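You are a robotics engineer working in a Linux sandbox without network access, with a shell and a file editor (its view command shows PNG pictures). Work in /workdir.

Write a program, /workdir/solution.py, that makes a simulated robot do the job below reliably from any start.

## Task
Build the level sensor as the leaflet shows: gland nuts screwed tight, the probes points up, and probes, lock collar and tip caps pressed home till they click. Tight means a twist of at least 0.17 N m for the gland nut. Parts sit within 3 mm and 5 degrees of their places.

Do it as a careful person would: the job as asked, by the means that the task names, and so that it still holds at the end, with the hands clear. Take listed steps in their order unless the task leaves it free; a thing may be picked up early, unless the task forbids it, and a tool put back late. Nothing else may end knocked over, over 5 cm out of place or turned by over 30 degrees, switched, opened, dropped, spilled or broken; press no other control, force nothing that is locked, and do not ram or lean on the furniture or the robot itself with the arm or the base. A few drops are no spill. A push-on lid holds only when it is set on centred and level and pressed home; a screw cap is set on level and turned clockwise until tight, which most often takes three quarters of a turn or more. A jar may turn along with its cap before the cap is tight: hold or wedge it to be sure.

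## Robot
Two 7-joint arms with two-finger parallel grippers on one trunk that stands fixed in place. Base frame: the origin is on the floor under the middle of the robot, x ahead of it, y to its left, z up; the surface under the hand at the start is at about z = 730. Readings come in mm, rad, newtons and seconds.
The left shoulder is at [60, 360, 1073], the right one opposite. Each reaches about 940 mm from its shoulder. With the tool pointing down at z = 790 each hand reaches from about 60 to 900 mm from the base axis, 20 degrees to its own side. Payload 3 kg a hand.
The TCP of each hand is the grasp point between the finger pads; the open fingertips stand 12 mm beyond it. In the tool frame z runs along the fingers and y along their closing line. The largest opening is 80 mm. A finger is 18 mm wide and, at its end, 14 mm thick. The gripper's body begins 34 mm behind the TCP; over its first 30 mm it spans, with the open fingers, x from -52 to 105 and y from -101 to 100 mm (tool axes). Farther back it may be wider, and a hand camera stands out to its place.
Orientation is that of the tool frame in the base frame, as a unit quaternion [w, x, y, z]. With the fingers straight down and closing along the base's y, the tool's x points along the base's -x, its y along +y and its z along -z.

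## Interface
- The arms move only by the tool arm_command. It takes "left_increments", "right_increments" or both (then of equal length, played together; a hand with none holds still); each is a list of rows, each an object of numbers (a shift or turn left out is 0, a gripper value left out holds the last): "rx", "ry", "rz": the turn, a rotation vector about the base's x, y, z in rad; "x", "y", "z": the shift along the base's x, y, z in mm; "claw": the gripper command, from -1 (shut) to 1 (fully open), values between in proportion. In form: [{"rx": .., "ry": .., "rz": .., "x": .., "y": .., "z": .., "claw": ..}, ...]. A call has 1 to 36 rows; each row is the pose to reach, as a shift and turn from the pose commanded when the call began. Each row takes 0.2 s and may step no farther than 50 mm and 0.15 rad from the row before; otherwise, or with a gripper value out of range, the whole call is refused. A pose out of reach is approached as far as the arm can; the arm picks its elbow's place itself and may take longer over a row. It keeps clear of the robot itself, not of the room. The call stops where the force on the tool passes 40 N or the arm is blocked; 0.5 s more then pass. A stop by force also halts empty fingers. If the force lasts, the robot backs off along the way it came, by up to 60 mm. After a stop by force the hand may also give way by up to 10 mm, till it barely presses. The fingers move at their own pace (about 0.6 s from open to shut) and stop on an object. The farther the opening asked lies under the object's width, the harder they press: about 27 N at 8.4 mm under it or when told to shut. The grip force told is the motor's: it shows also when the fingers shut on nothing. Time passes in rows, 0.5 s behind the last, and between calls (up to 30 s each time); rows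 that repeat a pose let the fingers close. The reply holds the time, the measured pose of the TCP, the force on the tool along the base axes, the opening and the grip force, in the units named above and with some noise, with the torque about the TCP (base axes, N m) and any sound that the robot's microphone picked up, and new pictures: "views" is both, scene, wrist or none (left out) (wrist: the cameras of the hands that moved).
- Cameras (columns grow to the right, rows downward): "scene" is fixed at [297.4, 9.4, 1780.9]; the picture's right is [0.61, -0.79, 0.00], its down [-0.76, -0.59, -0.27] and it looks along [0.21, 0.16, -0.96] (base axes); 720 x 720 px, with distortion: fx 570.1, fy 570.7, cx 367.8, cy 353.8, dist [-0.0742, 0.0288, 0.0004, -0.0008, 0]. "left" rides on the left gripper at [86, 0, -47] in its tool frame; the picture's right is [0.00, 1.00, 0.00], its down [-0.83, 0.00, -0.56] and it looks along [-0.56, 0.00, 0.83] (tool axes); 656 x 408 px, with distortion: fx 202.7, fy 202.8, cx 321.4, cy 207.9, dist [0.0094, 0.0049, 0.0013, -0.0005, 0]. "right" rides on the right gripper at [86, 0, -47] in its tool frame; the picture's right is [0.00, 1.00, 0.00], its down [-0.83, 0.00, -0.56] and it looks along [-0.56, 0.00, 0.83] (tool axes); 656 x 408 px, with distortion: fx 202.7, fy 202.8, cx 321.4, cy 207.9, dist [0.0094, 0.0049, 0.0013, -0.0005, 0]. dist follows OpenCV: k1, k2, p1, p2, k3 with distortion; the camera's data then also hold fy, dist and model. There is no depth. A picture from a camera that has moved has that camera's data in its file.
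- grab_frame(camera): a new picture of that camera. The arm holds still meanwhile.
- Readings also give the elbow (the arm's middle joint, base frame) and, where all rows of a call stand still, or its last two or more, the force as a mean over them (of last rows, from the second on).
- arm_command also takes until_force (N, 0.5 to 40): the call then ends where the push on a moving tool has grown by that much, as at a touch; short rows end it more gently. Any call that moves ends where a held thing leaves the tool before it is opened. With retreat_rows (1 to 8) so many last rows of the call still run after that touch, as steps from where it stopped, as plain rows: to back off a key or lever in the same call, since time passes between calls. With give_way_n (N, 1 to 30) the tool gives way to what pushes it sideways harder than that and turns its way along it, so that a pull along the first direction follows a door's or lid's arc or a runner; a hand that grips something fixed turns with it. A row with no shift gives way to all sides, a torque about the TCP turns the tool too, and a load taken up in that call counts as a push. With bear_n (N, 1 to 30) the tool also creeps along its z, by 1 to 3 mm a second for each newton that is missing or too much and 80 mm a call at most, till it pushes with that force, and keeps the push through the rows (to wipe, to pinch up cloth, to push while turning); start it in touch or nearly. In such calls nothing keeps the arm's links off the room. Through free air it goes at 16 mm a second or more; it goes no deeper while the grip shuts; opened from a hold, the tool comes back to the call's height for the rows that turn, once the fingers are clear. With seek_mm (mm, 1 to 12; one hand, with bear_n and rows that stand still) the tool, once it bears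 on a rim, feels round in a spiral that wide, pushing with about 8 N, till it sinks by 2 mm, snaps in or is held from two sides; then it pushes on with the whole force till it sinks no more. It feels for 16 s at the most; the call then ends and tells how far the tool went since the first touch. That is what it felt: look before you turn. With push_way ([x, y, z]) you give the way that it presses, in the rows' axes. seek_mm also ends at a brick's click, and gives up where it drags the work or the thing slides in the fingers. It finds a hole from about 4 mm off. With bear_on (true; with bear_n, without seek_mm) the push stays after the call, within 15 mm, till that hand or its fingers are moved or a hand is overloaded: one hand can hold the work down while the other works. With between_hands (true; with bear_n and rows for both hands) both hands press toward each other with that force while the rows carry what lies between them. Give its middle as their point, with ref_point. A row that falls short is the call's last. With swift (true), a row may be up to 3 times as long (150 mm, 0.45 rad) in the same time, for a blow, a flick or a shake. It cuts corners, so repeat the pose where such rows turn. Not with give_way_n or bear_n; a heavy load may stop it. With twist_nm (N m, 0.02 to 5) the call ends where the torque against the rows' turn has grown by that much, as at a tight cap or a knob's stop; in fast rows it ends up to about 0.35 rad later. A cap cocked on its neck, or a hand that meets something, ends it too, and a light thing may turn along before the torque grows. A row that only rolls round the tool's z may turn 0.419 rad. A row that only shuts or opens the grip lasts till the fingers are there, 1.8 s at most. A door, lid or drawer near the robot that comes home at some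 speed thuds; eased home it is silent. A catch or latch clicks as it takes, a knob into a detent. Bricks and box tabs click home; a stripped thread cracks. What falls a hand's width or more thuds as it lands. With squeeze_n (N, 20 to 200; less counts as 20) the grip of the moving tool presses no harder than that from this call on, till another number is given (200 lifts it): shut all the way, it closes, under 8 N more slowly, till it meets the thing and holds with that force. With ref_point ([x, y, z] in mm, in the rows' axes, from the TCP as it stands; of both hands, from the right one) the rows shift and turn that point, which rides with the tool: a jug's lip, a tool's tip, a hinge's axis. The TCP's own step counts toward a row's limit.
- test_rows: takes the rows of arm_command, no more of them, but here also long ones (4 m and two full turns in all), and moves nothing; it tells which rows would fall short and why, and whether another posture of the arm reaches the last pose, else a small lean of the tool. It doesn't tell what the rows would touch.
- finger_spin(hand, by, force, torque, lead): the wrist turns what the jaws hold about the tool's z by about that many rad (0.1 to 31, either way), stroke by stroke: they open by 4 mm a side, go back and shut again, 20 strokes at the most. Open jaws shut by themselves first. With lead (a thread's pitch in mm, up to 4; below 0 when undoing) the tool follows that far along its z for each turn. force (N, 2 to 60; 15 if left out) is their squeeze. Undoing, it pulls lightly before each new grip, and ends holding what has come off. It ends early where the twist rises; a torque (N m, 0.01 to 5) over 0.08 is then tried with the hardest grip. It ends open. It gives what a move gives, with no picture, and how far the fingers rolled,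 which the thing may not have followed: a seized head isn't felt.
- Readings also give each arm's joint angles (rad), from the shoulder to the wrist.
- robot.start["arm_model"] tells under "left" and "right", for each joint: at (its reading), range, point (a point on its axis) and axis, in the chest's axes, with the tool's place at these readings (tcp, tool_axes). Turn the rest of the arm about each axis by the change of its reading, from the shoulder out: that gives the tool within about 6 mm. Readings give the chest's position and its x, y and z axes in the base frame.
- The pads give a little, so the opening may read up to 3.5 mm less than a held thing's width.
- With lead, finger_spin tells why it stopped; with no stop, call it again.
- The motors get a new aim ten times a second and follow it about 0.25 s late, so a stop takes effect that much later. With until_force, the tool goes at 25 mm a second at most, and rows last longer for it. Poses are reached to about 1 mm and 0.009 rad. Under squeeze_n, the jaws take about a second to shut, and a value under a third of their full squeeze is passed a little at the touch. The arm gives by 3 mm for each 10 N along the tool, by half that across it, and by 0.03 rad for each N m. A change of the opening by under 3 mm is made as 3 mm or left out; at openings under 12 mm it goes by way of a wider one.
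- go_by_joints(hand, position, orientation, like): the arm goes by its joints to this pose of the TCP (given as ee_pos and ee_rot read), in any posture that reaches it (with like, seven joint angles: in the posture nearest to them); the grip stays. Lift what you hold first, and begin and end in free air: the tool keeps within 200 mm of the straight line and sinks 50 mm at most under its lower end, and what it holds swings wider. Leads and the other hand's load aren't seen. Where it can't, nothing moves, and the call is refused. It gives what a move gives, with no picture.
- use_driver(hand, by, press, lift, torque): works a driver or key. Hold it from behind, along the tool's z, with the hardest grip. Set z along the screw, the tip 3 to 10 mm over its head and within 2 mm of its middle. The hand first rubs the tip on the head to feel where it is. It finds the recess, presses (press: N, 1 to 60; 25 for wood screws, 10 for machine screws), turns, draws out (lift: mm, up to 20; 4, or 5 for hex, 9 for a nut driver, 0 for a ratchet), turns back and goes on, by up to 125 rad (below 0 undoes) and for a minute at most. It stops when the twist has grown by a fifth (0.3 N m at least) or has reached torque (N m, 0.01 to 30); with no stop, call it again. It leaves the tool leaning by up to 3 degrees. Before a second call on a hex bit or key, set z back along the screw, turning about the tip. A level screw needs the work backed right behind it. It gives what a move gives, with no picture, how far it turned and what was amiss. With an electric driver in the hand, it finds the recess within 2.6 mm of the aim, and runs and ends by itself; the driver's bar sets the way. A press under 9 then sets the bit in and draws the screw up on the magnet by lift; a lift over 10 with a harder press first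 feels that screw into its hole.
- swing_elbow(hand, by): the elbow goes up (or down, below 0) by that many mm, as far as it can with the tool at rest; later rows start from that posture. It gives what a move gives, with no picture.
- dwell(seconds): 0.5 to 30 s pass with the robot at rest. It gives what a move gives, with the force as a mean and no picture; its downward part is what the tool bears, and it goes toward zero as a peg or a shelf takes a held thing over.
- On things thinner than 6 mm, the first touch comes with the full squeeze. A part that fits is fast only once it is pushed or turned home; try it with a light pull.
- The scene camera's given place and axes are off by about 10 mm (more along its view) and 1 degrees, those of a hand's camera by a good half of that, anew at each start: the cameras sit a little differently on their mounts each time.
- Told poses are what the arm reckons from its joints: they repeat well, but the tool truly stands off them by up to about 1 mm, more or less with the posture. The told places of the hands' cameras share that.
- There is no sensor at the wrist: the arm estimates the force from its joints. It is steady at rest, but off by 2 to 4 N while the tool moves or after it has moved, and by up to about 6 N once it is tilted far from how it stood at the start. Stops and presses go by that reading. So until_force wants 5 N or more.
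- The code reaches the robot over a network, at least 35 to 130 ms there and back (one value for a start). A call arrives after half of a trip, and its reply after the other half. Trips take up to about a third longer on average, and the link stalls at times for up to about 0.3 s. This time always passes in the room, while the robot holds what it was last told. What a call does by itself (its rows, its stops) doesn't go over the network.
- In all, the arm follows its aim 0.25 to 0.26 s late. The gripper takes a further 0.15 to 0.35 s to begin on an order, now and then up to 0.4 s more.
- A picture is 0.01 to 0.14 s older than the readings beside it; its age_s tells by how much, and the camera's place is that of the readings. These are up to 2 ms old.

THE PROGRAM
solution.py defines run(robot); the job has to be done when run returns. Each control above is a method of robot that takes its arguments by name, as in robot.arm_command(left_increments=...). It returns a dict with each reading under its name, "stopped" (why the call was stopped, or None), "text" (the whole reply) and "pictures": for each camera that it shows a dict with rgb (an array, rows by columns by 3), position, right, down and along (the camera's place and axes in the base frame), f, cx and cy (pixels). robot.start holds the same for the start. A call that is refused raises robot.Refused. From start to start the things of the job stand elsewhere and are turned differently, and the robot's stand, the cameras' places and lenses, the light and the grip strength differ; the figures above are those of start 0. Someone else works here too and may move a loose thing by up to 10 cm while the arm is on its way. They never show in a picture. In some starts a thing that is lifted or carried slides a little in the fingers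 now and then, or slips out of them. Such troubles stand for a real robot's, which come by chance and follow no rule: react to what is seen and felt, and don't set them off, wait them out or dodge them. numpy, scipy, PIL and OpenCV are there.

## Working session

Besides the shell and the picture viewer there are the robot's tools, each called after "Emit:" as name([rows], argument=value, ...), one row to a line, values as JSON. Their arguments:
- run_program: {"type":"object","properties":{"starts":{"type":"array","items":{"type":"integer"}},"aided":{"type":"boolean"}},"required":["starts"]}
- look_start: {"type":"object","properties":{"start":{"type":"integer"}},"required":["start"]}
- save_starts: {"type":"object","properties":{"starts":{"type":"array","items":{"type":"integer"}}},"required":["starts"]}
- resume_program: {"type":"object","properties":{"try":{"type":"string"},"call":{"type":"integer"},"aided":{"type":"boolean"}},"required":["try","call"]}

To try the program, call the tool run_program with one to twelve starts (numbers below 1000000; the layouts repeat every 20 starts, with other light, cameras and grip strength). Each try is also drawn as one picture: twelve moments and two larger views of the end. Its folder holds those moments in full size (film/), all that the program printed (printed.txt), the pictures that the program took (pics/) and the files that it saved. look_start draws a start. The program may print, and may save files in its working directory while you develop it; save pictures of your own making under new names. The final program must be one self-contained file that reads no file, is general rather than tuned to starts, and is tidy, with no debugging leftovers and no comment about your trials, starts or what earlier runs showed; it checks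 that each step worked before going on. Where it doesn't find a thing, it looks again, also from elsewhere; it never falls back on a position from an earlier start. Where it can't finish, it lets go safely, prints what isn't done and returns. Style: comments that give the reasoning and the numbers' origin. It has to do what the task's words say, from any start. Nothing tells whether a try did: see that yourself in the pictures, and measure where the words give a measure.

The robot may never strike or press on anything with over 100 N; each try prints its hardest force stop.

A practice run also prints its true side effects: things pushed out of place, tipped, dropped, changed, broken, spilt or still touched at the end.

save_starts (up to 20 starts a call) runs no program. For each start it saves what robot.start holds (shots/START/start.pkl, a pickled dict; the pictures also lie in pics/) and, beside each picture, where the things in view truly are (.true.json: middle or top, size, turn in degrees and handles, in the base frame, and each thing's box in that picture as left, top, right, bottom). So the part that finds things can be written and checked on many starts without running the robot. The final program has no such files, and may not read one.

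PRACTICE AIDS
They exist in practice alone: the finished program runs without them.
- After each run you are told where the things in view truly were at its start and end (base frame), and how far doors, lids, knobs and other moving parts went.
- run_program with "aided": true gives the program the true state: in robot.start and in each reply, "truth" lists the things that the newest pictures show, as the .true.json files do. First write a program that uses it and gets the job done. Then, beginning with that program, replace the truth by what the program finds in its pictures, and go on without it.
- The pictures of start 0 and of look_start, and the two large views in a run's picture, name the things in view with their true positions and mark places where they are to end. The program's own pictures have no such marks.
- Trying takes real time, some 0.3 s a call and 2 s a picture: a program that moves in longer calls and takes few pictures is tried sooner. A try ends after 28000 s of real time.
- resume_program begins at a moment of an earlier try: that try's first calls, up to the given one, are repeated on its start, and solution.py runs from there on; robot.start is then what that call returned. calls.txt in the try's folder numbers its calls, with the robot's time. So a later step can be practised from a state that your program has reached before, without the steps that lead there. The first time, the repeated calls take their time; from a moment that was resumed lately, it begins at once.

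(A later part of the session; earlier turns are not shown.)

```bash
cd /workdir; cat src/40_scene* src/60_survey*
```

```text
# ---------------------------------------------------------------------------
# The scene: all that is known to be on the table.
# ---------------------------------------------------------------------------

Fit = namedtuple('Fit', 'part score')

SEEN = 0.4   # fits to the real parts score 0.5 to 0.8, fits to anything else under 0.35


class Scene:
    def __init__(self):
        self.boards, self.parts = [], []
        self.astray = []   # parts that were dropped, or weren't seen where they had been
        self.table = np.array([[-2e3, -2e3], [2e3, 2e3]])   # its near right and far left corner

    def lose(self, part):
        self.parts.remove(part)
        self.astray.append(part)

    def move_board(self, plank, pose):
        """Put a board in another place, along with what stands on it."""
        change = pose @ inverse(plank.pose)
        for part in self.parts + self.astray:
            if (np.abs(carry(inverse(plank.pose), part.middle)[:2]) < (130, 125)).all():
                part.pose = change @ part.pose
        plank.pose = pose

    def within_room(self, points):
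        """Walls stand behind and left of the table, and a rack right of its far half."""
        (near, right), far_left = self.table
        return not ((points[:, :2] > far_left - 10).any() or ((points[:, 0] > near + 380) & (points[:, 1] < right)).any())

    def ground(self, without=()):
        """The relief of all that is broad enough for a part to rest on."""
        broad = [thing for thing in self.boards + self.parts
                 if not thing.shape.round and thing.shape is not LEAFLET and thing not in without]
        return Relief([thing.solids[0] for thing in broad], 0.5)

    def on_table(self, points):
        return ((points[..., :2] > self.table[0] + 8) & (points[..., :2] < self.table[1])).all(-1)

    def solids(self, without=()):
        """The convex pieces that block the view. The thin pins don't, and parts may stand on them."""
        return ([solid for each in self.boards for solid in each.solids[1:] if np.ptp(solid[:, 0]) > 5]
                + [solid for part in self.parts if part not in without for solid in part.solids])

    def relief(self, margin, without=()):
        unseen = [part for part in self.astray if part.stands_tall]   # they may well be there all the same
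        return Relief([carry(thing.pose, points) for thing in self.boards + self.parts + unseen
                       if thing not in without for points in thing.shape.bulk], margin)

    def masks(self, part, views, without=()):
        """For each view, the pixels where nothing is in front of the part."""
        solids, masks = self.solids(without), []
        for view in views:
            eye = view.camera()[:3, 3]
            masks.append(view.clear_of([solid for solid in solids if hides(solid, part, eye)]))
        return masks

    def fit(self, part, views, doubt, masks=None, pivot=None, reaches=(6, 3, 2, 2)):
        """Move a copy of the part onto its edges in the views. `doubt` is how far it may
        shift along and turn about the axes of `pivot`; those of the base if left out."""
        masks = masks or self.masks(part, views, [part])
        pivot = frame(part.middle) if pivot is None else pivot
        local = inverse(pivot) @ part.pose
        drawn = {view: part.outlines_from(view) for view in views}

        def outlines(x, view):
            pose = pivot @ nudge(x) @ local
            return [(view.project(carry(pose, points)), material) for points, material in drawn[view]]

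        x, on_edges = adjust(outlines, doubt, views, masks, reaches)
        moved = Part(part.shape, pivot @ nudge(x) @ local)
        return Fit(moved, on_edges * np.sqrt((streak if part.shape is PROBE else contrast)(moved, views, masks)))

    def spots(self, shape, middle, reach, views, count, without=()):
        """Where the colour of this shape gathers, as lists of the poses that it may have there."""
        alike = [part.solids[0] for part in self.parts if part not in without and part.shape in (shape, LEAFLET)]
        if shape is CAP:
            alike += [solid for plank in self.boards for solid, (_, material) in zip(plank.solids, plank.shape.solids)
                      if material == 'black']
        masks, ground = [view.clear_of(alike) for view in views], self.ground(without)
        if not shape.small and shape is not HEAD:
            return [[part] for part in self.hunt(shape, middle, reach, views, masks, count, without)]

        chart = Chart(middle, reach, 2 if shape.small else 4)
        heights = [shape.width / 2] if shape.small else np.array([0.1, 0.5, 0.9]) * shape.height
        layer = np.mean([chart.of(shape.material, ground.at(chart.xy) + z, views, masks) for z in heights], 0)
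        sides = np.array([shape.size, shape.width]) * (0.9 if shape.small else 1)
        found = chart.peaks(lambda yaw: chart.patch(layer, yaw, *sides, 3 * chart.step),
                            np.arange(0, 180, 15 if shape.small else 5), 15, count)
        return [[resting(shape, place, ground.at(place), *attitude) for attitude in
                 ([(0, 0), (0, 180), *itertools.product(yaw + np.arange(0, 360, 45), (45, 90))]
                  if shape.small else [(yaw, 0)])]
                for score, place, yaw in found if score > 0.12]

    def hunt(self, shape, middle, reach, views, masks, count, without):
        """A long thing may lean any way. Lay it through pairs of points that have its colour, and
        let the best of these trials climb to where the colour is on its body and not round it."""
        material, chance = 'glint' if shape is PROBE else shape.material, np.random.default_rng(0)
        rim = np.array([shape.size / 2 + 6, shape.width / 2 + 4, 0])
        body = block((0.48 * -shape.size, 0.48 * shape.size), np.array([-0.3, 0.3]) * shape.width, (0, 0), 9)
        halo = block(*np.c_[-rim, rim], 9)
        halo, props = halo[(np.abs(halo[:, :2]) > rim[:2] - 0.1).any(1)], self.relief(3, without)
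        ground = self.ground(without)

        def colour(points):
            possible = (points[..., 2] > ground.at(points) - 2) & self.on_table(points)
            return np.where(possible, likeness(material, points, views, masks), -0.3)

        def merit(places, turns):
            on, around = (places[:, None] + np.einsum('nij,mj->nmi', turns.as_matrix(), each) for each in (body, halo))
            afloat = (on[..., 2] - props.at(on)).min(1) - shape.width / 2
            return colour(on).mean(1) - likeness(material, around, views, masks).mean(1) - ramp(afloat, 2, 60)

        points = chance.uniform((-reach, -reach, 0), (reach, reach, 1), (1000, 1000, 3)) + (*middle[:2], 0)
        points[..., 2] = ground.at(points) + 0.5 * shape.size * points[..., 2] ** 2   # most of a thing lies low
        points = points.reshape(-1, 3)[np.argsort(-colour(points).ravel())[:1200]]
        first, second = points[chance.integers(len(points), size=(2, 20000))]
        x, y, z = (second - first).T
        turns = Rotation.from_euler('ZYX', np.c_[np.arctan2(y, x), -np.arctan2(z, np.hypot(x, y)),
                                                 chance.uniform(-1.6, 1.6, len(x))])
        places = (first + second) / 2
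        order = np.argsort(-merit(places, turns))
        order = order[np.sort(np.unique(np.round(places[order] / 25), axis=0, return_index=True)[1])[:30]]
        places, turns = places[order], turns[order]
        for scale in np.geomspace(1, 0.15, 12):
            steps = scale * chance.normal(0, (25, 1 + shape.width / 8, 4, 0.5, 0.06, 0.06), (len(order), 60, 6))
            steps *= chance.random(steps.shape) < 0.5
            steps[:, 0], parents = 0, np.repeat(np.arange(len(order)), 60)
            shifts, twists = np.split(steps.reshape(-1, 6), 2, axis=1)
            places, turns = places[parents] + turns[parents].apply(shifts), turns[parents] * Rotation.from_rotvec(twists)
            merits = merit(places, turns)
            order = merits.reshape(-1, 60).argmax(1) + 60 * np.arange(len(order))
            places, turns, merits = places[order], turns[order], merits[order]

        found = []
        for index in np.argsort(-merits):
            pose = pose_of(places[index], turns[int(index)].as_matrix())
            pose = pose @ frame(tilt=90) if shape.round else pose @ frame(roll=180 * (pose[2, 2] < 0))
            part = Part(shape, pose @ frame((0, 0, -shape.height / 2)))
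            if merits[index] > 0.15 and all(np.linalg.norm(part.middle - other.middle) > 25 for other in found):
                found.append(part)
        return found[:count]

    def best(self, guesses, views, without=()):
        """The best fit that comes of these guesses at one thing."""
        shape = guesses[0].shape
        masks = self.masks(guesses[0], views, without)
        tipping = 20 if shape.small else 6
        doubt = (4, 4, 4, tipping, tipping, 20)
        if shape is PROBE and guesses[0].stands_tall:   # it leans in its holder, and is easily taken for a line near it
            guesses = [Part(shape, guess.pose @ nudge(np.array([0, 0, 0, *lean, 0])))
                       for guess in guesses for lean in itertools.product((0, -1, 1), repeat=2)]
            doubt = (2, 2, 0, 1, 1, 0)
        fits = [self.fit(guess, views, doubt, masks, reaches=(7, 4, 3) if shape.width < 30 else (12, 8, 5, 3))
                for guess in guesses]
        fits = [self.fit(fit.part, views, doubt, masks, reaches=(4, 3, 2, 2))
                for fit in sorted(fits, key=lambda fit: -fit.score)[:3]]
        best = max(fits, key=lambda fit: fit.score)
        if not shape.round or best.part.stands_tall:
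            return best

        # Most things stand or lie level; the pictures have to show it clearly if one doesn't.
        fits = [best, self.fit(best.part.end_for_end(), views, doubt, masks, reaches=(3, 2, 2))]
        ranked, ground = [(fit.score, fit) for fit in fits], self.ground(without)
        for part, _ in fits:
            tilt = 90 * round(tilt_of(part.pose) / 90)
            level = resting(shape, part.middle, ground.at(part.middle), bearing(part.axis), tilt)
            fit = self.fit(level, views, (3, 3, 0.7, 0, 0, 10), masks, reaches=(4, 3, 2, 2))
            if abs(fit.part.middle[2] - level.middle[2]) < 2.5:
                fit.part.pose[2, 3] = level.pose[2, 3]
            ranked.append((fit.score + (0.06, 0.04, 0)[tilt // 90], fit))
        return max(ranked, key=lambda pair: pair[0])[1]


def hides(solid, part, eye):
    """Whether the solid is in front of the part: it is on the eye's side of the plane that parts them best."""
    own = part.solids[0]
    ring = np.array([heading(yaw) for yaw in range(0, 360, 15)])
    normals = np.vstack([UP, -UP, ring, (ring if part.shape.round else ring[:, ::-1]) @ part.pose[:3, :3].T])
    near, far = (solid @ normals.T).min(0), (own @ normals.T).max(0)
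    best = np.argmax(near - far)
    if near[best] - far[best] < -2.5:   # one is threaded through the other
        return np.ptp(solid[:, :2], axis=0).max() > np.ptp(own[:, :2], axis=0).max() and part.shape is not PROBE
    return eye @ normals[best] > far[best]


def contrast(part, views, masks):
    """How much more the part's colour shows on its body than just around it, from 0 to 1."""
    inside, around = [], []
    for view, mask in zip(views, masks):
        zones = np.zeros_like(mask)
        view.paint(zones, part.solids[0], 1, rim=3)
        view.paint(zones, part.solids[0], 2)
        inside.append(view.look(part.shape.material)[zones * mask == 2])
        around.append(view.look(part.shape.material)[zones * mask == 1])
    inside, around = np.concatenate(inside), np.concatenate(around)
    return max(inside.mean() - around.mean(), 0) if len(inside) and len(around) else 0


def streak(part, views, masks):
    """A probe mirrors its surroundings and has no colour of its own. This tells how
    much of it differs in the same way from what is on its left and on its right."""
    axis = carry(part.pose, np.outer(spread(0, part.shape.height - 8, 3), UP))
    differences = []
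    for view, mask in zip(views, masks):
        pixels = view.project(axis)
        sight = axis - view.camera()[:3, 3]
        aside = np.cross(sight, part.axis)
        aside = view.project(axis + aside / np.linalg.norm(aside, axis=1)[:, None] * part.shape.width / 2) - pixels
        aside *= 1 + 2 / np.maximum(np.linalg.norm(aside, axis=1), 0.1)[:, None]   # two pixels beyond its edge
        on, left, right = (view.colours(pixels + side * aside) for side in (0, -1, 1))
        differences.append(((on - left) * (on - right)).sum(1)[sample(mask, pixels) > 0])
    differences = np.concatenate(differences)
    return ramp(differences, 20, 150).sum() / max(len(differences), 15)


class Relief:
    """The height of the things over each mm of the table, widened by a margin. A hand that
    is above it can also come and go straight up."""

    CORNER, SIZE = np.array([0, -700]), np.array([1200, 1800])

    def __init__(self, solids, margin):
        self.top = np.full(self.SIZE, TABLE, np.float32)
        for solid in sorted(solids, key=lambda solid: solid[:, 2].max()):
            hull = cv2.convexHull(np.round((solid[:, :2] - self.CORNER)[:, ::-1] * 8).astype(np.int32))
            cv2.fillConvexPoly(self.top, hull, solid[:, 2].max(), cv2.LINE_8, 3)
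            cv2.polylines(self.top, [hull], True, solid[:, 2].max(), round(2 * margin), cv2.LINE_8, 3)

    def at(self, points):
        cells = np.clip(np.round(points[..., :2] - self.CORNER).astype(int), 0, self.SIZE - 1)
        return self.top[cells[..., 0], cells[..., 1]]

    def depth_of(self, points):
        return np.max(self.at(points) - points[:, 2])


# Palm, plug, camera and wrist in tool axes, as points so close that no probe slips between them.
HAND_BOXES = (((-32, 32), (-103, 103), (-160, -34)), ((-53, -25), (-21, 21), (-110, -44)),
              ((25, 106), (-24, 24), (-110, -34)), ((-60, 60), (-60, 60), (-270, -160)))
HAND_BODY, HAND_CORNERS = (np.vstack([block(*box, step) for box in HAND_BOXES]) for step in (6, 300))


@lru_cache(maxsize=None)
def finger_points(gap):
    return np.vstack([block(*box, 3) for box in finger_boxes(gap)])


class Clearance:
    """Tells how far a hand has to be raised to be clear of the scene. Its body,
    which is known less well than the fingers, keeps a wider margin."""

    def __init__(self, scene, margin, without=()):
        self.near, self.wide = (scene.relief(each, without) for each in (margin, margin + min(margin + 1, 6)))

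    def lift(self, stance, gaps, load=()):
        pose = stance.pose
        points = np.vstack([finger_points(round(gap)) for gap in gaps] + [np.reshape(load, (-1, 3))])
        return max(self.near.depth_of(carry(pose, points)) + 0.7, self.wide.depth_of(carry(pose, HAND_BODY)) + 3)


# ---------------------------------------------------------------------------
# Taking stock: cameras, boards, leaflet and loose parts.
# ---------------------------------------------------------------------------

def balance_white(view):
    """Set the camera's gains by the green of the table."""
    chart = Chart((600, 200), 200, 8)
    pixels = view.project(np.dstack([chart.xy, np.full(chart.xy.shape[:2], TABLE)]))
    colours = np.stack([sample(view.raw[..., i], pixels) for i in range(3)], -1)[sample(view.clear_of(), pixels) > 0]
    green = colours[colours[:, 1] > colours[:, ::2].max(1)]
    if len(green) < 100:
        raise Mishap('the table is not in sight')
    view.lens.gain = TABLE_RGB / np.median(green, 0)
    view.balance()


def find_boards(views):
    """The board of the probes, on the left, and that of the sleeves."""
    chart, masks = Chart((600, 200), 750, 5), [view.clear_of() for view in views]
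    layer = chart.of('wood', TABLE + BOARD_HEIGHT, views, masks) - chart.of('table', TABLE, views, masks)
    found = chart.peaks(lambda yaw: chart.patch(layer, yaw, 260, 250, 20), np.arange(-32, 33, 4), 250, 2)
    if found[1][0] < 0.6:   # a board on the bare table would score 2
        raise Mishap('the two boards are not in sight')
    return [Part(shape, frame((*place, TABLE), yaw))
            for shape, (_, place, yaw) in zip((ROD_BOARD, SLEEVE_BOARD), sorted(found, key=lambda peak: -peak[1][1]))]


def find_leaflet(scene, views):
    """At each height the sheet is a white line, further back the higher it is; under and over it there is none."""
    chart, masks = Chart((750, 250), 450, 8), [view.clear_of() for view in views]
    layers = {z: chart.of('white', TABLE + z, views, masks, unseen=0.4) for z in (-15, 15, 70, 130, 190, 248, 280)}

    def score(yaw):
        total = 0
        for z, layer in layers.items():
            back = z * np.tan(np.radians(LEAFLET_LEAN))
            line = chart.cover(layer, yaw, 8, 420, back)
            beyond_ends = 8 * chart.cover(layer, yaw, 8, 480, back) - 7 * line
            total = total + (line - beyond_ends if 0 < z < LEAFLET.height else -line)
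        return total

    _, place, yaw = chart.peaks(score, np.arange(-45, 46, 3), 100)[0]
    fit = scene.fit(Part(LEAFLET, frame((*place, TABLE), yaw)), views, (15, 15, 0, 0, 0, 4), masks,
                    reaches=(10, 6, 4, 3, 3))
    if fit.score < 0.25:
        raise Mishap('the leaflet is not in sight')
    return fit.part


def calibrate(plank, views):
    """Find the camera's true mount and the board's true place at once: only the right mount puts the
    board in the same place from all sides, and the pads where they are. Returns the board's pose."""
    def placed(x):
        return plank.pose @ frame(x[6:9], x[9])

    def outlines(x, view):
        pads = [block((-9, 9), side * (view.gap / 2 + np.array([0.1, 9.2])), (-5.5, 9.3)) for side in (-1, 1)]
        return ([(view.project(carry(placed(x), plank.shape.solids[0][0]), x[:6]), 'wood')]
                + [(view.project(carry(view.tool, pad), x[:6]), 'black') for pad in pads])

    x, on_edges = adjust(outlines, (6, 6, 9, 0.8, 0.8, 0.8, 12, 12, 1, 3), views,
                         [view.clear_of(fingers=False) for view in views], reaches=(24, 14, 8, 4, 2, 2))
    if on_edges < 0.55:
        raise Mishap(f'the outline of the {plank.shape.name} does not fit')
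    views[0].lens.mount = x[:6]
    return plank.pose @ frame((x[6], x[7], 0), x[9])


def with_gland_ahead(head, views):
    """The head's body is the same both ways round; the black cable gland tells its ends apart."""
    ways = [head.pose, head.pose @ frame(yaw=180)]
    blackness = []
    for pose in ways:
        body, gland = Part(HEAD, pose).solids[:2]
        seen = [np.zeros(0)]
        for view in views:
            zone = np.zeros(view.light.shape, np.uint8)
            view.paint(zone, gland, 1)
            seen.append(view.look('black')[zone * view.clear_of([body]) > 0])
        seen = np.concatenate(seen)
        blackness.append(seen.mean() if len(seen) > 40 else 0.2)
    if abs(blackness[0] - blackness[1]) < 0.13:
        raise Mishap('the cable gland is not in sight')
    return ways[np.argmax(blackness)]


class Tabletop:
    """Where the bare table is, for finding room to put things."""

    def __init__(self, scene, views, head):
        self.scene, self.chart = scene, Chart((600, 250), 800, 5)
        self.cells = np.dstack([self.chart.xy, np.zeros(self.chart.xy.shape[:2])])
        solids = scene.solids()
        green = self.chart.of('table', TABLE, views, [view.clear_of(solids) for view in views]) > 0.5
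        inner = self.chart.xy[cv2.erode(np.uint8(green), np.ones((5, 5))) > 0]   # 10 mm in, and free of specks
        self.corners = np.percentile(inner, (0.3, 99.7), 0) + ((-10,), (10,))
        under_things = Relief([solid for part in scene.parts if part.shape.small or part is head
                               for solid in part.solids], 25).at(self.cells) > TABLE
        self.bare = cv2.morphologyEx(np.uint8(green | under_things), cv2.MORPH_CLOSE, np.ones((3, 3))) > 0

    def room(self, without):
        """For each cell, how far it is to the end of the bare table, and to anything that stands up."""
        top = self.scene.relief(3, without).at(self.cells)
        return [self.chart.step * cv2.distanceTransform(np.uint8(free), cv2.DIST_L2, 5)
                for free in (self.bare & (top <= TABLE), top <= TABLE + BOARD_HEIGHT)]

    def least_along(self, layer, yaw, length):
        """The least value of the layer along a line through each cell."""
        half = length / 2 / self.chart.step
        line = np.zeros((2 * int(half) + 3,) * 2, np.uint8)
        ends = [tuple(int(round(int(half) + 1 + side * half * value)) for value in heading(yaw)[1::-1])
                for side in (-1, 1)]
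        return cv2.erode(layer, cv2.line(line, *ends, 1))
```

```bash
cd /workdir; sed -n 1,300p src/70_job*
```

```text
# ---------------------------------------------------------------------------
# The job.
# ---------------------------------------------------------------------------

STANDOFF = 22.   # over a grip, for the last look
HOVER = 2.5      # over the mouth of a hole, between tries
ROUNDS = 10      # goes at one step; turning a part over takes some of them

# A probe finds its hole from 1.2 mm off, the other parts from more. These rings leave no place farther than that.
SEARCH = [(0, 0)] + [radius * heading(yaw)[:2] for radius, count in ((1.7, 6), (3.3, 10))
                     for yaw in np.arange(count) * 360 / count]


def carrying(grip, pose, yaw):
    """The stance that holds a part with this grip upright at the place of `pose`."""
    lean = np.degrees(np.arctan2(grip[0, 2], -grip[2, 2]))
    return Stance(pose[:3, 3] - Stance(np.zeros(3), yaw, lean).pose[:3, :3] @ grip[:3, 3], yaw, lean)


class Job:
    def __init__(self, robot):
        self.link, self.scene = Link(robot), Scene()
        self.hands = self.left, self.right = [Hand(self.link, self.scene, side) for side in ('left', 'right')]
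        self.hand = self.head = self.tabletop = None
        self.built = {}       # seat: part, for all that is threaded onto the head
        self.tight = set()    # the seats of the nuts that have been screwed tight
        self.done = []
        self.rooms = []       # the clearances round the work, with a tight and a wide margin
        self.fresh = None     # pictures of the work, while nothing has touched it since
        self.round = 0
        self.chance = np.random.default_rng(0)

    def persist(self, step, *arguments):
        """Have goes at a step till it tells that it is done."""
        for self.round in range(ROUNDS):
            try:
                if step(*arguments):
                    return True
            except Mishap as mishap:
                print(f'Trying again: {mishap}.')
        return False

    def turn_to(self, hand):
        """Only one hand is over the table at a time."""
        if hand is not self.hand:
            self.hand, self.fresh = hand, None
        (self.right if hand is self.left else self.left).park()
        return hand

    def hand_for(self, place):
        """The nearer hand; the right one takes a wider share, as the boards stand left of the middle."""
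        return self.right if apart(place, self.right.shoulder) < apart(place, self.left.shoulder) + 90 else self.left

    # -- Finding things ------------------------------------------------------

    def overlook(self):
        """A picture from each hand, high over its half of the table. Each further go looks from elsewhere."""
        aside, views = 50 * heading(100 * self.round) * min(self.round, 1), []
        for hand, y in sorted(zip(self.hands, (420, -130)), key=lambda pair: pair[0] is not self.hand):
            hand.travel([Choice(0, Stance(aside + (400, y, 1110), 0, 0), gap=Hand.WIDE)])
            views.append(hand.look())
        return views

    def survey(self):
        scene = self.scene
        scene.boards, scene.parts = [], []
        overviews = self.overlook()
        for view in overviews:
            balance_white(view)
        scene.boards = find_boards(overviews)
        scene.parts = [find_leaflet(scene, overviews)]

        views = overviews[:]
        for hand, plank, slots in zip((self.right, self.left), scene.boards[::-1], (SLEEVE_SLOTS, ROD_SLOTS)):
            self.turn_to(hand)
            scene.parts += [Part(shape, plank.pose @ frame(place, 90)) for shape, *place in slots]
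            close = hand.look_round(plank.middle, 4, rise=175 + 15 * self.round, without=scene.parts + [plank])
            scene.move_board(plank, calibrate(plank, close))
            hand.margin = 12.
            views += close
            if hand is self.right:
                for shape, count in ((NUT, 3), (COLLAR, 1), (CAP, 3)):
                    self.gather(shape, plank.middle, 240, close, count)
        scene.parts[0] = find_leaflet(scene, overviews)
        between = (scene.boards[0].middle + scene.boards[1].middle) / 2
        self.head = (self.gather(HEAD, between, 400, views, 1) or [self.search(HEAD, between)])[0]
        self.head.pose = frame((*self.head.foot[:2], TABLE), bearing(self.head.pose[:, 0]))
        self.tabletop = Tabletop(scene, views, self.head)
        scene.table = self.tabletop.corners
        return True

    def gather(self, shape, middle, reach, views, count):
        """Add to the scene up to `count` things of this shape that it doesn't hold yet."""
        scene, found = self.scene, []
        spots = scene.spots(shape, middle, reach, views, 2 * count + 1)
        spots += [[Part(shape, part.pose)] for part in scene.astray if part.shape is shape and part.stands_tall]
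        for fit in sorted((scene.best(guesses, views) for guesses in spots), key=lambda fit: -fit.score):
            known = any(np.linalg.norm(fit.part.middle - part.middle) < 0.4 * (shape.width + part.shape.width)
                        for part in scene.parts if part.shape is not LEAFLET)
            if fit.score > SEEN and not known and len(found) < count:
                found.append(fit.part)
                scene.parts.append(fit.part)
        return found

    def search(self, shape, near):
        """Look for a thing round the place where it was last, and then all over the table."""
        scene, overviews = self.scene, self.overlook()
        for plank, rough in zip(scene.boards, find_boards(overviews)):   # the boards are loose, too
            fit = scene.fit(rough, overviews, (8, 8, 0, 0, 0, 3), [view.clear_of() for view in overviews], reaches=(8, 4, 2, 2))
            if fit.score > SEEN and np.abs(fit.part.solids[0] - plank.solids[0]).max() > 5:
                scene.move_board(plank, fit.part.pose)

        (front, right), (_, left) = np.clip(scene.table, (300, -450), (1200, 1000))
        grid = itertools.product((front + 120, front + 360), spread(right + 130, left - 130, 250))
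        for place in [near[:2]] + sorted(grid, key=lambda place: apart(place, near)):
            place = np.array([*place, TABLE + 10])
            try:
                views = self.turn_to(self.hand_for(place)).look_round(place, 3, rise=140 + shape.size / 2)
            except Mishap:
                continue
            for part in self.gather(shape, place, 160 + shape.size / 2, views, 1):
                if shape is HEAD or self.examine(part):
                    scene.astray = [other for other in scene.astray if other.shape is not shape]
                    return part
                scene.parts.remove(part)
        raise Mishap(f'no {shape.name} is to be seen')

    def examine(self, part):
        """Measure from close by how a part lies; tells whether it is there."""
        shape, scene = part.shape, self.scene
        top = part.middle + UP * part.stands_tall * (shape.height / 2 - 40)
        extent = np.ptp(part.solids[0][:, :2], axis=0).max()
        views = self.turn_to(self.hand_for(part.middle)).look_round(
            top, 3 if shape.round else 2, rise=25 + 30 * part.stands_tall + extent / 3, without=[part])
        guesses = [part] + sum(scene.spots(shape, part.middle, 30, views, 1, [part]) if shape.small else [], [])
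        fit = scene.best(guesses, views, [part])
        there = fit.score > SEEN and apart(fit.part.middle, part.middle) < 35
        if there:
            part.pose = fit.part.pose
        return there

    def spare(self, shape):
        """The part of this shape to take next: the nearest to the work of those that have given the least trouble."""
        return min((part for part in self.scene.parts if part.shape is shape and part not in self.built.values()),
                   key=lambda part: (part.tries, apart(part.middle, self.head.foot)), default=None)

    def locate(self, shape):
        """A spare part, freshly measured. One that has gone astray comes first, as it may lie in the way."""
        astray = [part for part in self.scene.astray if part.shape is shape]
        part = self.spare(shape)
        if astray or not part:
            return self.search(shape, astray[0].middle if astray else self.head.foot)
        if self.examine(part):
            return part
        self.scene.lose(part)
        return self.locate(shape)

    # -- Keeping track of the work -------------------------------------------

    def move_work(self, pose):
        change = pose @ inverse(self.head.pose)
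        slight = apart(pose[:3, 3], self.head.foot) < 1.5 and abs(bearing(change[:, 0])) < 1
        for part in self.built.values():
            if not (slight and part.shape is PROBE):   # their points are measured better by themselves
                part.pose = change @ part.pose
        self.head.pose = pose

    def track(self, views):
        """Measure the head and the probes' points anew; tells whether the head is about where it was."""
        fit = self.scene.fit(self.head, views, (3, 3, 0, 0, 0, 2))
        if fit.score < SEEN:
            return False
        self.move_work(fit.part.pose)
        for part in self.built.values():
            if part.shape is PROBE and len(views) > 1:
                fit = self.scene.fit(part, views, (0.3, 0.3, 0.5, 0.3, 0.3, 0), pivot=frame(part.foot),
                                     reaches=(3, 2, 2))
                part.pose = fit.part.pose if fit.score > 0.25 else part.pose
        return True

    def find_work(self):
        """Search for the head after someone has moved it."""
        work, self.scene.parts = self.scene.parts, [part for part in self.scene.parts if part is not self.head]
        try:
            found = self.search(HEAD, self.head.middle)
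        finally:
            self.scene.parts = work
        if abs(wrap(bearing(found.pose[:, 0]) - bearing(self.head.pose[:, 0]))) > 90:
            found.pose = found.pose @ frame(yaw=180)
        self.move_work(frame((*found.foot[:2], TABLE), bearing(found.pose[:, 0])))

    def inspect(self):
        if not self.fresh:
            work = [self.head, *self.built.values()]
            top = max(solid[:, 2].max() for part in work for solid in part.solids)
            views = self.hand.look_round(np.array([*self.head.foot[:2], top - 15]), 2, rise=70, without=work)
            if not self.track(views):
                self.find_work()
                raise Mishap('the sensor head was not where it had been')
            if not self.built:
                self.head.pose = with_gland_ahead(self.head, views)
            self.fresh = views
        return self.fresh

    def mouth(self, seat):
        """The pose of a part as its foot meets the work."""
        pose = self.head.pose @ frame((seat.stud * PITCH, 0, seat.mouth))
        if seat.foot < 70:
            return pose
        points = {other.stud: carry(part.pose, (0, 0, PROBE.height))
                  for other, part in self.built.items() if other.shape is PROBE}
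        middle = points[seat.stud] if seat.shape.round else np.mean(list(points.values()), 0)
        return frame((*middle[:2], pose[2, 3]), bearing(points[1] - points[-1]))

    def is_in(self, part, seat):
        """Whether a part has gone a good way into its seat."""
        mouth = self.mouth(seat)[:3, 3]
        return (apart(part.foot, mouth) < 5 and tilt_of(part.pose) < 12
                and -4 < part.foot[2] - TABLE - seat.foot < 0.75 * (seat.mouth - seat.foot))

    def found_in(self, seat, views):
        """The part that the pictures show in a seat, home or not."""
        known = [part for part in self.scene.parts if part.shape is seat.shape and part is not self.hand.load
                 and apart(part.foot, self.mouth(seat)[:3, 3]) < 20]
        guesses = [Part(seat.shape, frame(UP * (z - seat.mouth)) @ self.mouth(seat))
                   for z in spread(seat.foot, (seat.foot + 3 * seat.mouth) / 4, 8)[:5]]
        masks = self.scene.masks(guesses[0], views, known)
        fits = [self.scene.fit(guess, views, (1, 1, 2, 1, 1, 1), masks, reaches=(4, 3, 2, 2)) for guess in guesses]
        fit = max(fits, key=lambda fit: fit.score + 0.08 * (fit is fits[0]))
        self.built.pop(seat, None)
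        if fit.score < SEEN * 0.7 or not self.is_in(fit.part, seat):
            return None
        self.scene.parts = [part for part in self.scene.parts if part not in known] + [fit.part]
        self.scene.astray = [part for part in self.scene.astray if part.shape is not seat.shape]
        self.built[seat] = fit.part
        return fit.part

    def is_home(self, part, seat):
        clicks_due = sum(other.fastening == 'click' for other in self.built)
        fast = {'lay': True, 'screw': seat in self.tight, 'click': self.link.clicks >= clicks_due}[seat.fastening]
        return fast and part.foot[2] - TABLE - seat.foot < 2.5 and tilt_of(part.pose) < 4

    # -- Picking up ----------------------------------------------------------

    def holds_on(self, part):
        """All the ways to put the pads on a part, as (cost, stance, width between the pads)."""
        shape, tilt = part.shape, tilt_of(part.pose)
        if not shape.round:
            along = part.pose[:3, 0]
            slides = (0, -8, 8) if shape is HEAD else (0, -8, 8, *np.outer((-1, 1), (0.25, 0.32)).ravel() * shape.length)
            for yaw, lean, slide in itertools.product(bearing(along) + np.array([0, 180]), (0, -15, 15), slides):
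                stance = Stance(carry(part.pose, (slide, 0, shape.hold)), yaw, lean)
                yield abs(slide) + abs(lean), stance.shifted(-4 * stance.pose[:3, 2]), shape.width
            return

        upright = not 8 < tilt < 172
        yaws = np.arange(0, 360, 10) if upright else bearing(part.axis) + np.array([0, 180])
        for yaw, lean, slide in itertools.product(yaws, (0, -12, -20, 12, 24, 36), (0,) if upright else (0, -3, 3, -6, 6)):
            along = Stance(part.middle, yaw, lean).pose[:3, 2]
            hold = part.middle + part.axis * (slide - (shape.hold - shape.height / 2) * (part.axis @ along))
            yield 1.5 * abs(slide) + 0.4 * abs(lean), Stance(hold - 4 * along, yaw, lean), shape.width
        if shape.small and abs(tilt - 90) < 15:   # by its ends, to get it away from what it lies against
            for yaw, slide in itertools.product(bearing(part.axis) + np.array([90, 270]), (0, -3, 3, -6, 6)):
                yield 60 + abs(slide), Stance(part.middle + heading(yaw) * slide + 4 * UP, yaw, 0), shape.height

    def plan_grips(self, part, seat):
        shape, hand = part.shape, self.hand
        # The fingertips have to get past the widest line of a round thing, and 2.5 mm past the top of any.
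        lowest = part.solids[0][:, 2].max() - 2.5
        ways = [part, part.end_for_end()] if shape.reversible else [part]
        choices, put_costs = [], {}
        for penalty, slack, margin in ((0, 6, 4), (12, 4, 2), (30, 2.5, 1)):
            room = Clearance(self.scene, margin, [part])
            for cost, stance, width in self.holds_on(part):
                gap = min(width + 2 * slack, Hand.WIDE)
                lift = max(room.lift(stance, [width, gap]), 0)
                stance = stance.raised(lift)
                if lift > 7 or stance.place[2] - 12 > lowest or hand.strain(stance) == np.inf:
                    continue
                if seat:
                    grips = [inverse(stance.pose) @ way.pose for way in ways]
                    key = tuple(np.round([*grips[0][:3, 2] * 10, *grips[0][:3, 3] / 5]))
                    if key not in put_costs:
                        put_costs[key] = min(self.put_cost(seat, grip) for grip in grips)
                    cost += put_costs[key]
                cost += penalty + 1.5 * lift + hand.strain(stance) + self.chance.uniform(0, 1 + 3 * self.round)
                choices.append(Choice(cost, stance.raised(STANDOFF), stance, gap, width))
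        return choices

    def put_cost(self, seat, grip):
        """What it takes to get a part from this grip into its seat."""
        direct = [choice.cost for choice in self.plan_puts(seat, grip, step=30)]
        lean = carrying(grip, np.eye(4), 0).lean
        return min(direct + [80 + abs(lean - np.clip(lean, -20, 50))])

    def pick(self, part, seat=None):
        hand, part.tries = self.hand, part.tries + 1
        choice = hand.travel(self.plan_grips(part, seat))
        fit = self.scene.fit(part, [hand.look()], (1, 1, 0, 0, 0, 0), reaches=(4, 3, 2))
        if fit.score < 0.25:
```

```bash
cd /workdir; sed -n 301,541p src/70_job*; cat tmp/devtail.py; cat tmp/build.py
```

```text
            raise Mishap(f'the {part.shape.name} is no longer where it was')
        place = choice.stance.place + fit.part.foot - part.foot
        part.pose = fit.part.pose
        hand.settle(lambda: place - hand.stance.place)
        hand.lower(STANDOFF, force=8)
        if hand.stance.place[2] > choice.then.place[2] + 3:
            hand.rise(STANDOFF)
            raise Mishap(f'the fingers met something on their way down to the {part.shape.name}')
        hand.take(part, choice.width)
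        if part.shape.reversible and seat and (
                self.put_cost(seat, inverse(hand.tool) @ part.end_for_end().pose) < self.put_cost(seat, hand.grip)):
            self.regrip(part.end_for_end().pose)

    def regrip(self, pose):
        self.hand.load.pose, self.hand.grip = pose, inverse(self.hand.tool) @ pose

    def regard(self, view):
        """Measure how the load sits in the fingers. One picture tells its distance poorly, so the
        least telling story wins: it is as it was taken, it slid along the fingers, or it went any way."""
        part, tool, masks = self.hand.load, self.hand.tool, [view.clear_of()]
        flat = 0 if part.shape.round else 1
        turn = min(200 / max(part.shape.height, part.shape.length), 3)
        steady = self.scene.fit(part, [view], (0.7, 0.5, 0, flat, turn * (not part.shape.small), flat),
                                masks, tool, (3, 2, 2))
        stories = [(steady.score - 0.05 * np.sum((inverse(tool) @ steady.part.pose - self.hand.grip)[0, 3] ** 2)
                    * part.shape.small, steady)]
        for penalty, xs in ((0.06, [0]), (0.08 if self.hand.misses else 0.3, [-4, 4])):
            turns = turn * (len(xs) > 1 or not part.shape.small)   # a small part's lean hardly shows
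            for x, z, angle in itertools.product(xs, (-3, 2, 7), {-3 * turns, 0, 3 * turns}):
                guess = Part(part.shape, tool @ nudge(np.array([x, 0, z, 0, angle, 0])) @ self.hand.grip)
                fit = self.scene.fit(guess, [view], (abs(x), 0.5, 4, flat, 3 * turns, flat), masks, tool, (7, 4, 3, 2, 2))
                stories.append((fit.score - penalty, fit))
        self.regrip(max(stories, key=lambda story: story[0])[1].part.pose)

    # -- Putting down --------------------------------------------------------

    def plan_puts(self, seat, grip, step=15):
        """The stances from which a part in this grip can go into its seat."""
        shape, mouth = seat.shape, self.mouth(seat)
        lean = carrying(grip, mouth, 0).lean
        lopsided = not shape.round and abs(grip[0, 3]) > 16   # the plate would droop
        if abs(grip[1, 2]) > 0.5 or lopsided or abs(lean) > (115 if shape.height > 20 else 38):
            return []
        yaws = bearing(mouth[:, 0]) + np.arange(0, 360, step if shape.round else 180)
        gaps = [shape.width, shape.width + 9]
        may_fall = 30 if seat.fastening == 'lay' and shape.round else 6 if seat.fastening == 'lay' else 0
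        choices = []
        for stance in (carrying(grip, mouth, yaw) for yaw in yaws):
            home = stance.raised(seat.foot - seat.mouth)
            cost = self.hand.strain(stance.raised(25)) + self.hand.strain(home) + 0.1 * abs(lean) + 15 * (lean < -45)
            tight, roomy = (room.lift(home, gaps) > may_fall for room in self.rooms)
            if cost < np.inf and not tight:
                across = abs(np.cos(np.radians(stance.yaw - bearing(mouth[:, 0]))))   # the row hides itself lengthwise
                choices.append(Choice(cost + 12 * roomy + 6 * across, stance.raised(12), home))
        return choices

    def set_down(self):
        """Put the load on a free spot, as upright as the hand can lean near the table."""
        hand, part = self.hand, self.hand.load
        shape, plank = part.shape, self.scene.boards[0]
        lean = np.clip(carrying(hand.grip, np.eye(4), 0).lean, -20, 50) if abs(hand.grip[1, 2]) < 0.5 else 0
        if shape is PLATE and apart(part.middle, plank.middle) < 30:
            # The probes keep the hand from the plate's middle. On the gasket's empty ribs it is clear of them.
            spots = [(0, carry(plank.pose, ROD_SLOTS[0][1:]), [hand.stance.yaw])]
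        else:
            edge, things = self.tabletop.room([part])
            size = max(shape.length, shape.height) / 2
            cost = (np.maximum(size + 140 - things, 0) + 3 * np.maximum(size + 60 - edge, 0) + 1e4 * (edge < 35)
                    + 0.1 * np.linalg.norm(self.tabletop.chart.xy - part.middle[:2], axis=2)
                    + np.maximum(abs(np.linalg.norm(self.tabletop.chart.xy - hand.shoulder[:2], axis=2) - 530) - 150, 0))
            spots = [(-score, np.array([*place, TABLE]), range(0, 360, 30))
                     for score, place, _ in self.tabletop.chart.peaks(lambda _: 1e4 - cost, [0], 60, 8)]
        room, choices = Clearance(self.scene, 3, [part]), []
        for cost, spot, yaws in spots:
            for yaw in yaws:
                points = carry(Stance(np.zeros(3), yaw, lean).pose @ hand.grip, shape.solids[0][0])
                stance = Stance(spot - (*points.mean(0)[:2], points[:, 2].min()), yaw, lean)
                lift = max(room.lift(stance, [hand.gap + 9]), 0)
                facing = abs(wrap(yaw - bearing(spot - hand.shoulder) - 180 * (lean > 20)))   # wrist on the near side
                if lift < 8:
                    choices.append(Choice(cost + lift + hand.strain(stance) + 0.1 * facing,
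                                          stance.raised(lift + STANDOFF), stance.raised(lift)))
        hand.travel(choices)
        hand.lower(STANDOFF + 8, force=6, pace=3)
        hand.release()

    def site_head(self):
        """Stand the head where both hands reach it at full height, with room for them all round."""
        hand, tabletop = self.turn_to(self.left), self.tabletop
        edge, things = tabletop.room([self.head])
        far = np.max([np.linalg.norm(tabletop.chart.xy - each.shoulder[:2], axis=2) for each in self.hands], 0)

        def merit(yaw):
            to_edge, to_things = (tabletop.least_along(layer, yaw, 92) for layer in (edge, things))
            return 1e4 - (0.1 * far + np.maximum(far - 660, 0) + 0.5 * np.maximum(170 - to_things, 0)
                          + 5 * np.maximum(62 - to_edge, 0) + np.maximum(420 - tabletop.chart.xy[..., 0], 0)
                          + 0.3 * abs(yaw))

        _, place, yaw = tabletop.chart.peaks(merit, [0, -20, -40], 50)[0]
        if not hand.load:
            self.inspect()
            if apart(self.head.foot, place) < 15 and abs(wrap(bearing(self.head.pose[:, 0]) - yaw, 180)) < 25:
                return True
            self.fresh = None
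            self.pick(self.head)
        stances = [carrying(hand.grip, frame((*place, TABLE)), yaw + turn) for turn in (0, 180)]
        hand.travel([Choice(hand.strain(stance) + 0.1 * abs(hand.wound(stance).yaw - hand.stance.yaw),
                            stance.raised(12), stance) for stance in stances])
        hand.lower(22, force=7, pace=3)
        hand.release()
        self.head.pose = frame((*self.head.foot[:2], TABLE), bearing(self.head.pose[:, 0]))
        return False

    # -- Building ------------------------------------------------------------

    def build_in(self, seat):
        """One go at getting a part into its seat; tells whether the pictures show it home."""
        if not self.hand.load:
            spare = self.spare(seat.shape)
            self.turn_to(self.hand_for(spare.middle) if spare and not self.round else self.hand)
            views = self.inspect()
            part = self.found_in(seat, views) if self.round else None
            if part and self.is_home(part, seat):
                if seat.foot < 70 and seat.shape is not PROBE:
                    part.pose = self.head.pose @ frame((seat.stud * PITCH, 0, seat.foot))
                return True
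            if not (part and seat.fastening == 'screw'):
                part = part or self.locate(seat.shape)
                self.inspect()   # anew, if it is the other hand's turn now
                self.rooms = [Clearance(self.scene, margin, [part]) for margin in (1.5, 4)]
                self.pick(part, seat)

        hand = self.hand
        if hand.load and not self.is_in(hand.load, seat):
            self.rooms = [Clearance(self.scene, margin, [hand.load]) for margin in (1.5, 4)]
            choices = self.plan_puts(seat, hand.grip)
            if not choices or hand.misses > 1 + (seat.shape is PROBE):
                self.set_down()
                return False
            self.fresh = None
            self.offer(seat, choices)
        self.fresh = None
        if hand.load:
            self.built[seat] = hand.load
        {'lay': self.lay, 'screw': self.screw, 'click': self.click}[seat.fastening](seat)
        return False

    def offer(self, seat, choices):
        """Bring the load to its seat and feel for the way in."""
        hand, part = self.hand, self.hand.load
        if not part.shape.round:   # a bar hides the work from the camera, so look from beside it
            choices = [each._replace(stance=each.stance.shifted(side * 80 * each.stance.pose[:3, 1] + 15 * UP))
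                       for each in choices for side in (-1, 1)]
        choice = hand.travel(choices)
        view = hand.look()
        self.regard(view)
        if not self.track([view]) and abs(choice.then.lean) < 45:
            self.find_work()
            raise Mishap('the sensor head was not where it had been')

        yaw = choice.then.yaw
        if not part.shape.round:
            yaw += wrap(bearing(self.mouth(seat)[:, 0]) - bearing(part.pose[:, 0]), 180)
        hand.follow(carrying(hand.grip, self.mouth(seat), yaw).raised(10), 20)
        hand.follow(carrying(hand.grip, self.mouth(seat), yaw).raised(HOVER + 2), 5)
        depth = min(0.25 * (seat.mouth - seat.foot), 8) + 1.5
        for offset in SEARCH:
            aim = self.mouth(seat)[:3, 3] + frame(yaw=yaw)[:3, :2] @ offset
            hand.settle(lambda: aim + UP * HOVER - part.foot)
            hand.lower(HOVER + depth + 2, force=6, pace=2)
            if part.foot[2] < aim[2] - depth + 1.5:
                return
            if part.foot[2] > aim[2] + 1:   # nothing is there to touch: the part has slid down in the fingers
                self.regrip(frame(UP * (aim[2] - part.foot[2])) @ part.pose)
            hand.rise(aim[2] + HOVER + 1.5 - part.foot[2])
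        hand.rise(15)
        hand.misses += 1
        if part.shape is CAP:
            self.regrip(part.end_for_end().pose)   # its ends look much alike: it may be the closed one
        raise Mishap(f'the {seat} did not go in')

    def lay(self, seat):
        """Let the part down as far as the hand can follow; it slides the rest."""
        hand = self.hand
        depth = hand.load.foot[2] - TABLE - seat.foot
        room = Clearance(self.scene, 1.5, [hand.load])
        hand.lower(depth - max(room.lift(hand.stance.raised(-depth), [hand.gap, hand.gap + 9]), -1), force=9)
        hand.load.pose = frame(UP * (seat.foot - seat.mouth)) @ self.mouth(seat)
        hand.release()

    def click(self, seat):
        hand, part = self.hand, self.hand.load
        idle, due = hand.push, sum(other.fastening == 'click' for other in self.built)
        hand.lower(part.foot[2] - TABLE - seat.foot - 9, force=8)
        for force in (18, 22, 27):   # the fits take at 10 to 20 N
            hand.lower(part.foot[2] - TABLE - seat.foot + 8, force=force, pace=1.5)
            if self.link.clicks >= due:
                break
        # The arm is a spring of 0.3 mm a newton along the tool and half that across it. Take off the
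        # push, all but what its reading may be off: a pull of 7 N would draw the probe.
        hand.rise((hand.push - idle - 4) * 0.15 * (1 + abs(hand.tool[2, 2])))
        hand.release()

    def screw(self, seat):
        hand, nut = self.hand, self.built[seat]
        if hand.load:
            hand.lower(nut.foot[2] - TABLE - seat.foot - 4.5, force=5, pace=1.5)
            hand.release()
        place = np.array([*self.mouth(seat)[:2, 3], nut.foot[2] + NUT.hold + 4])
        if abs(hand.stance.lean) > 4 or np.linalg.norm(hand.stance.place - place) > 5:
            hand.travel([Choice(hand.strain(stance), stance, gap=NUT.width + 9)
                         for stance in (Stance(place, yaw, 0) for yaw in range(0, 360, 30))])
        hand.follow(Stance(place, hand.stance.yaw, 0), 5)
        hand.settle(lambda: place - hand.stance.place)
        stopped = None
        while not stopped and hand.stance.place[2] > TABLE + seat.foot + NUT.hold:
            # The thread's pitch is 1.5 mm. The torque asked leaves room over the 0.17 N m that count as tight.
            stopped = self.link.call('finger_spin', hand=hand.side, by=31, force=15, torque=0.25, lead=1.5)
        nut.pose = frame(hand.stance.place - UP * (NUT.hold + 4))
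        twist = re.search(r'about ([\d.]+) N m', str(stopped))
        if 'rose to the torque' in str(stopped) or twist and float(twist.group(1)) >= 0.2:
            self.tight.add(seat)

    def finish(self):
        for hand in self.hands:
            try:
                if hand.load:
                    self.hand = hand
                    self.set_down()
                hand.park()
            except Mishap as mishap:
                print(f'Could not clear the {hand.side} hand: {mishap}.')


def run(robot):
    job = Job(robot)
    if job.persist(job.survey) and job.persist(job.site_head):
        job.done = list(itertools.takewhile(lambda seat: job.persist(job.build_in, seat), SEATS))
    job.finish()
    missing = SEATS[len(job.done):]
    print('Not done: ' + '; '.join(map(str, missing)) + '.' if missing else 'The level sensor is built.')


# ======== DEV ========
import pickle as _pk, time as _tm, traceback as _tb
np.set_printoptions(suppress=True, precision=1, linewidth=200)
_LOG = open('log.txt', 'w'); _ST = dict(n=0, pic=0, job=None, truth=[])
def _log(*a):
    j = _ST['job']
    print('%6.1f #%d' % (j.link.reading['time_s'] if j else 0, _ST['n']), *a, file=_LOG, flush=True)
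def _P(p): return '%s %s t%.0f' % (p.shape.name, p.middle, tilt_of(p.pose))
def _T(p):
    key = p.shape.name.split()[-1]
    c = [t for t in _ST['truth'] if key in t['name']]
    if not c: return ''
    t = min(c, key=lambda t: np.linalg.norm(p.middle - t['centre']))
    return 'err %s truetilt %s' % (p.middle - t['centre'], t['tilt'])
class _Robot:
    def __init__(s, r): s._r = r; s.start = r.start; s.Refused = r.Refused
    def __getattr__(s, name):
        def f(**k):
            _ST['n'] += 1
            r = getattr(s._r, name)(**k)
            if name == 'grab_frame': _ST['truth'] = r.get('truth') or []
            elif name == 'test_rows':
                if 'fall short' in r['text']: _log('   test:', r['text'][:170])
            elif r['stopped'] or r.get('heard') or name == 'finger_spin':
                h = 'left' if 'left_increments' in k else 'right'
                _log('   ', name, k.get('until_force', ''), r[h + '_ee_pos'], r[h + '_ft_force'], r[h + '_finger_gap'], str(r['stopped']).replace('the force on the tool changed by as much as was asked', 'TOUCH#').split('#')[0][:150], r.get('heard', ''), r.get('fingers rolled', ''))
            return r
        return f
def _wrap(cls, name, after=None, before=None):
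    old = getattr(cls, name)
    def new(self, *a, **k):
        if before: before(self, *a, **k)
        try: r = old(self, *a, **k)
        except Mishap as m:
            if not getattr(m, 'told', 0): m.told = 1; _log('MISHAP in', name, m)
            raise
        if after: after(self, r, *a, **k)
        return r
    setattr(cls, name, new)
def _look(self):
    r = self.link.robot.grab_frame(camera=self.side); p = r['pictures'][self.side]; _ST['pic'] += 1
    j = _ST['job']
    _pk.dump(dict(picture=dict(p, rgb=cv2.imencode('.png', p['rgb'])[1]), tool=self.tool, gap=self.gap, side=self.side, gain=self.lens.gain, mount=self.lens.mount, truth=r.get('truth'),
                  parts=[(q.shape.name, q.pose) for q in j.scene.boards + j.scene.parts], load=self.load and (self.load.shape.name, self.load.pose)), open('v%03d.pkl' % _ST['pic'], 'wb'))
    s = self.stance; _log('  look v%03d' % _ST['pic'], self.side, s.place, '%.0f %.0f' % (s.yaw, s.lean), 'q', np.array(self.link.reading[self.side + '_joint angles']))
    return View(p, self.lens, self.tool, self.gap)
Hand.look = _look
_wrap(Job, 'survey', lambda s, r: _log('SURVEY', [h.lens.mount for h in s.hands], *['\n     ' + _P(p) for p in s.scene.parts if p.shape.small or p.shape in (HEAD, LEAFLET)]))
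_wrap(Job, 'build_in', lambda s, r, seat: r and _log('DONE', seat), lambda s, seat: _log('==', seat, 'round', s.round))
_wrap(Job, 'site_head', None, lambda s: _log('== site', s.round))
_wrap(Scene, 'best', lambda s, r, *a, **k: _log('  best %.2f' % r.score, _P(r.part), _T(r.part)))
_wrap(Job, 'track', lambda s, r, v: _log('  track', r, s.head.foot, '%.1f' % bearing(s.head.pose[:, 0]), [carry(inverse(s.head.pose), carry(p.pose, (0, 0, 199))) for p in s.built.values() if p.shape is PROBE]))
_wrap(Job, 'found_in', lambda s, r, seat, v: _log('  found_in', r and (carry(inverse(s.head.pose), r.foot) - (seat.stud * PITCH, 0, seat.foot), 't%.1f' % tilt_of(r.pose), _T(r)), 'clicks', s.link.clicks))
_wrap(Hand, 'take', lambda s, r, p, w: _log('  take', _P(p), 'gap', s.gap, 'stance', s.stance.place, '%.0f %.0f' % s.stance[1:], 'grip', s.grip[:3, 3]))
def _before_regard(s, v): _ST['grip'] = s.hand.grip; _ST['fits'] = []
def _after_regard(s, r, v):
    f = _ST.pop('fits')
    _log('  regard steady %.2f z %.2f free %.2f' % (f[0].score, max(x.score for x in f[1:-18]), max(x.score for x in f[-18:])), 'dfoot', s.hand.grip[:3, 3] - _ST['grip'][:3, 3], 'dlean %.1f' % (carrying(s.hand.grip, np.eye(4), 0).lean - carrying(_ST['grip'], np.eye(4), 0).lean), _T(s.hand.load))
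_wrap(Job, 'regard', _after_regard, _before_regard)
def _after_fit(s, r, part, views, *a, **k):
    if 'fits' in _ST: _ST['fits'].append(r)
    else:
        who = _tb.extract_stack(limit=3)[0].name
        if who in ('pick', 'track', 'find_leaflet'): _log('    fit(%s) %.2f' % (who, r.score), part.shape.name, 'd', r.part.middle - part.middle)
_wrap(Scene, 'fit', _after_fit)
for _n in ('pick', 'offer', 'set_down', 'lay', 'click', 'screw', 'search', 'find_work'): _wrap(Job, _n, None, (lambda n: lambda s, *a: _log(' ', n))(_n))
_wrap(Hand, 'untangle', None, lambda s: _log('  UNTANGLE', s.side))
_wrap(Hand, 'release', lambda s, r: _log('  release', s.stance.place, '%.0f %.0f' % s.stance[1:]))
_init = Job.__init__
def _new_init(s, r): _init(s, r); _ST['job'] = s
Job.__init__ = _new_init
_SH = [HEAD, GASKET, PLATE, SPACER, NUT, PROBE, COLLAR, CAP, LEAFLET, ROD_BOARD, SLEEVE_BOARD, *SLEEVES.values()]
_CL = [Part, Scene, Tabletop, Chart, Seat]
class _PK(_pk.Pickler):
    def persistent_id(s, o):
        for i, x in enumerate(_SH + _CL):
            if o is x: return i
class _UP(_pk.Unpickler):
    def persistent_load(s, i): return (_SH + _CL)[i]
def _save(s, seat):
    if s.round: return
    _PK(open('state%02d.pkl' % _ALL.index(seat), 'wb')).dump(dict(scene=s.scene.__dict__, built=s.built, tight=s.tight, head=s.head, top={k: v for k, v in s.tabletop.__dict__.items() if k in ('bare', 'corners')}, clicks=s.link.clicks, side=s.hand.side,
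        hands=[(h.lens.gain, h.lens.mount, h.easy_joints) for h in s.hands], t=s.link.reading['time_s'], n=_ST['n']))
_wrap(Job, 'build_in', None, _save)
_ALL = SEATS[:]
def _restore(robot, f):
    st = _UP(open(f, 'rb')).load()
    robot.start = dict(robot.start, pictures={h: robot.grab_frame(camera=h)['pictures'][h] for h in ('left', 'right')})
    def survey(s):
        s.scene.__dict__.update(st['scene']); s.built, s.tight, s.head, s.link.clicks = st['built'], st['tight'], st['head'], st['clicks']
        s.tabletop = t = Tabletop.__new__(Tabletop); t.__dict__.update(st['top']); t.scene, t.chart = s.scene, Chart((600, 250), 800, 5); t.cells = np.dstack([t.chart.xy, np.zeros(t.chart.xy.shape[:2])])
        for h, (g, m, q) in zip(s.hands, st['hands']): h.lens.gain, h.lens.mount, h.easy_joints, h.margin = g, m, q, 12.
        s.hand = s.hands[st['side'] == 'right']
        return True
    Job.survey, Job.site_head = survey, lambda s: True
    return int(f[-6:-4])
_run = run
def run(robot):
    global SEATS
    robot = _Robot(robot)
    SEATS = SEATS[_restore(robot, _STATE) if _STATE else 0:_LIMIT]
    try: _run(robot)
    except Exception:
        _log(_tb.format_exc()); raise
import glob,sys
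s=''.join(open(f).read() for f in sorted(glob.glob('/workdir/src/*.py')))
if len(sys.argv)>1: s+=open('/workdir/tmp/devtail.py').read()+'_LIMIT = %s\n_STATE = %r\n'%(sys.argv[1],(sys.argv+[None])[2])
open('/workdir/solution.py','w').write(s); compile(s,'s','exec'); print(len(s.split('\n')),'lines')
```

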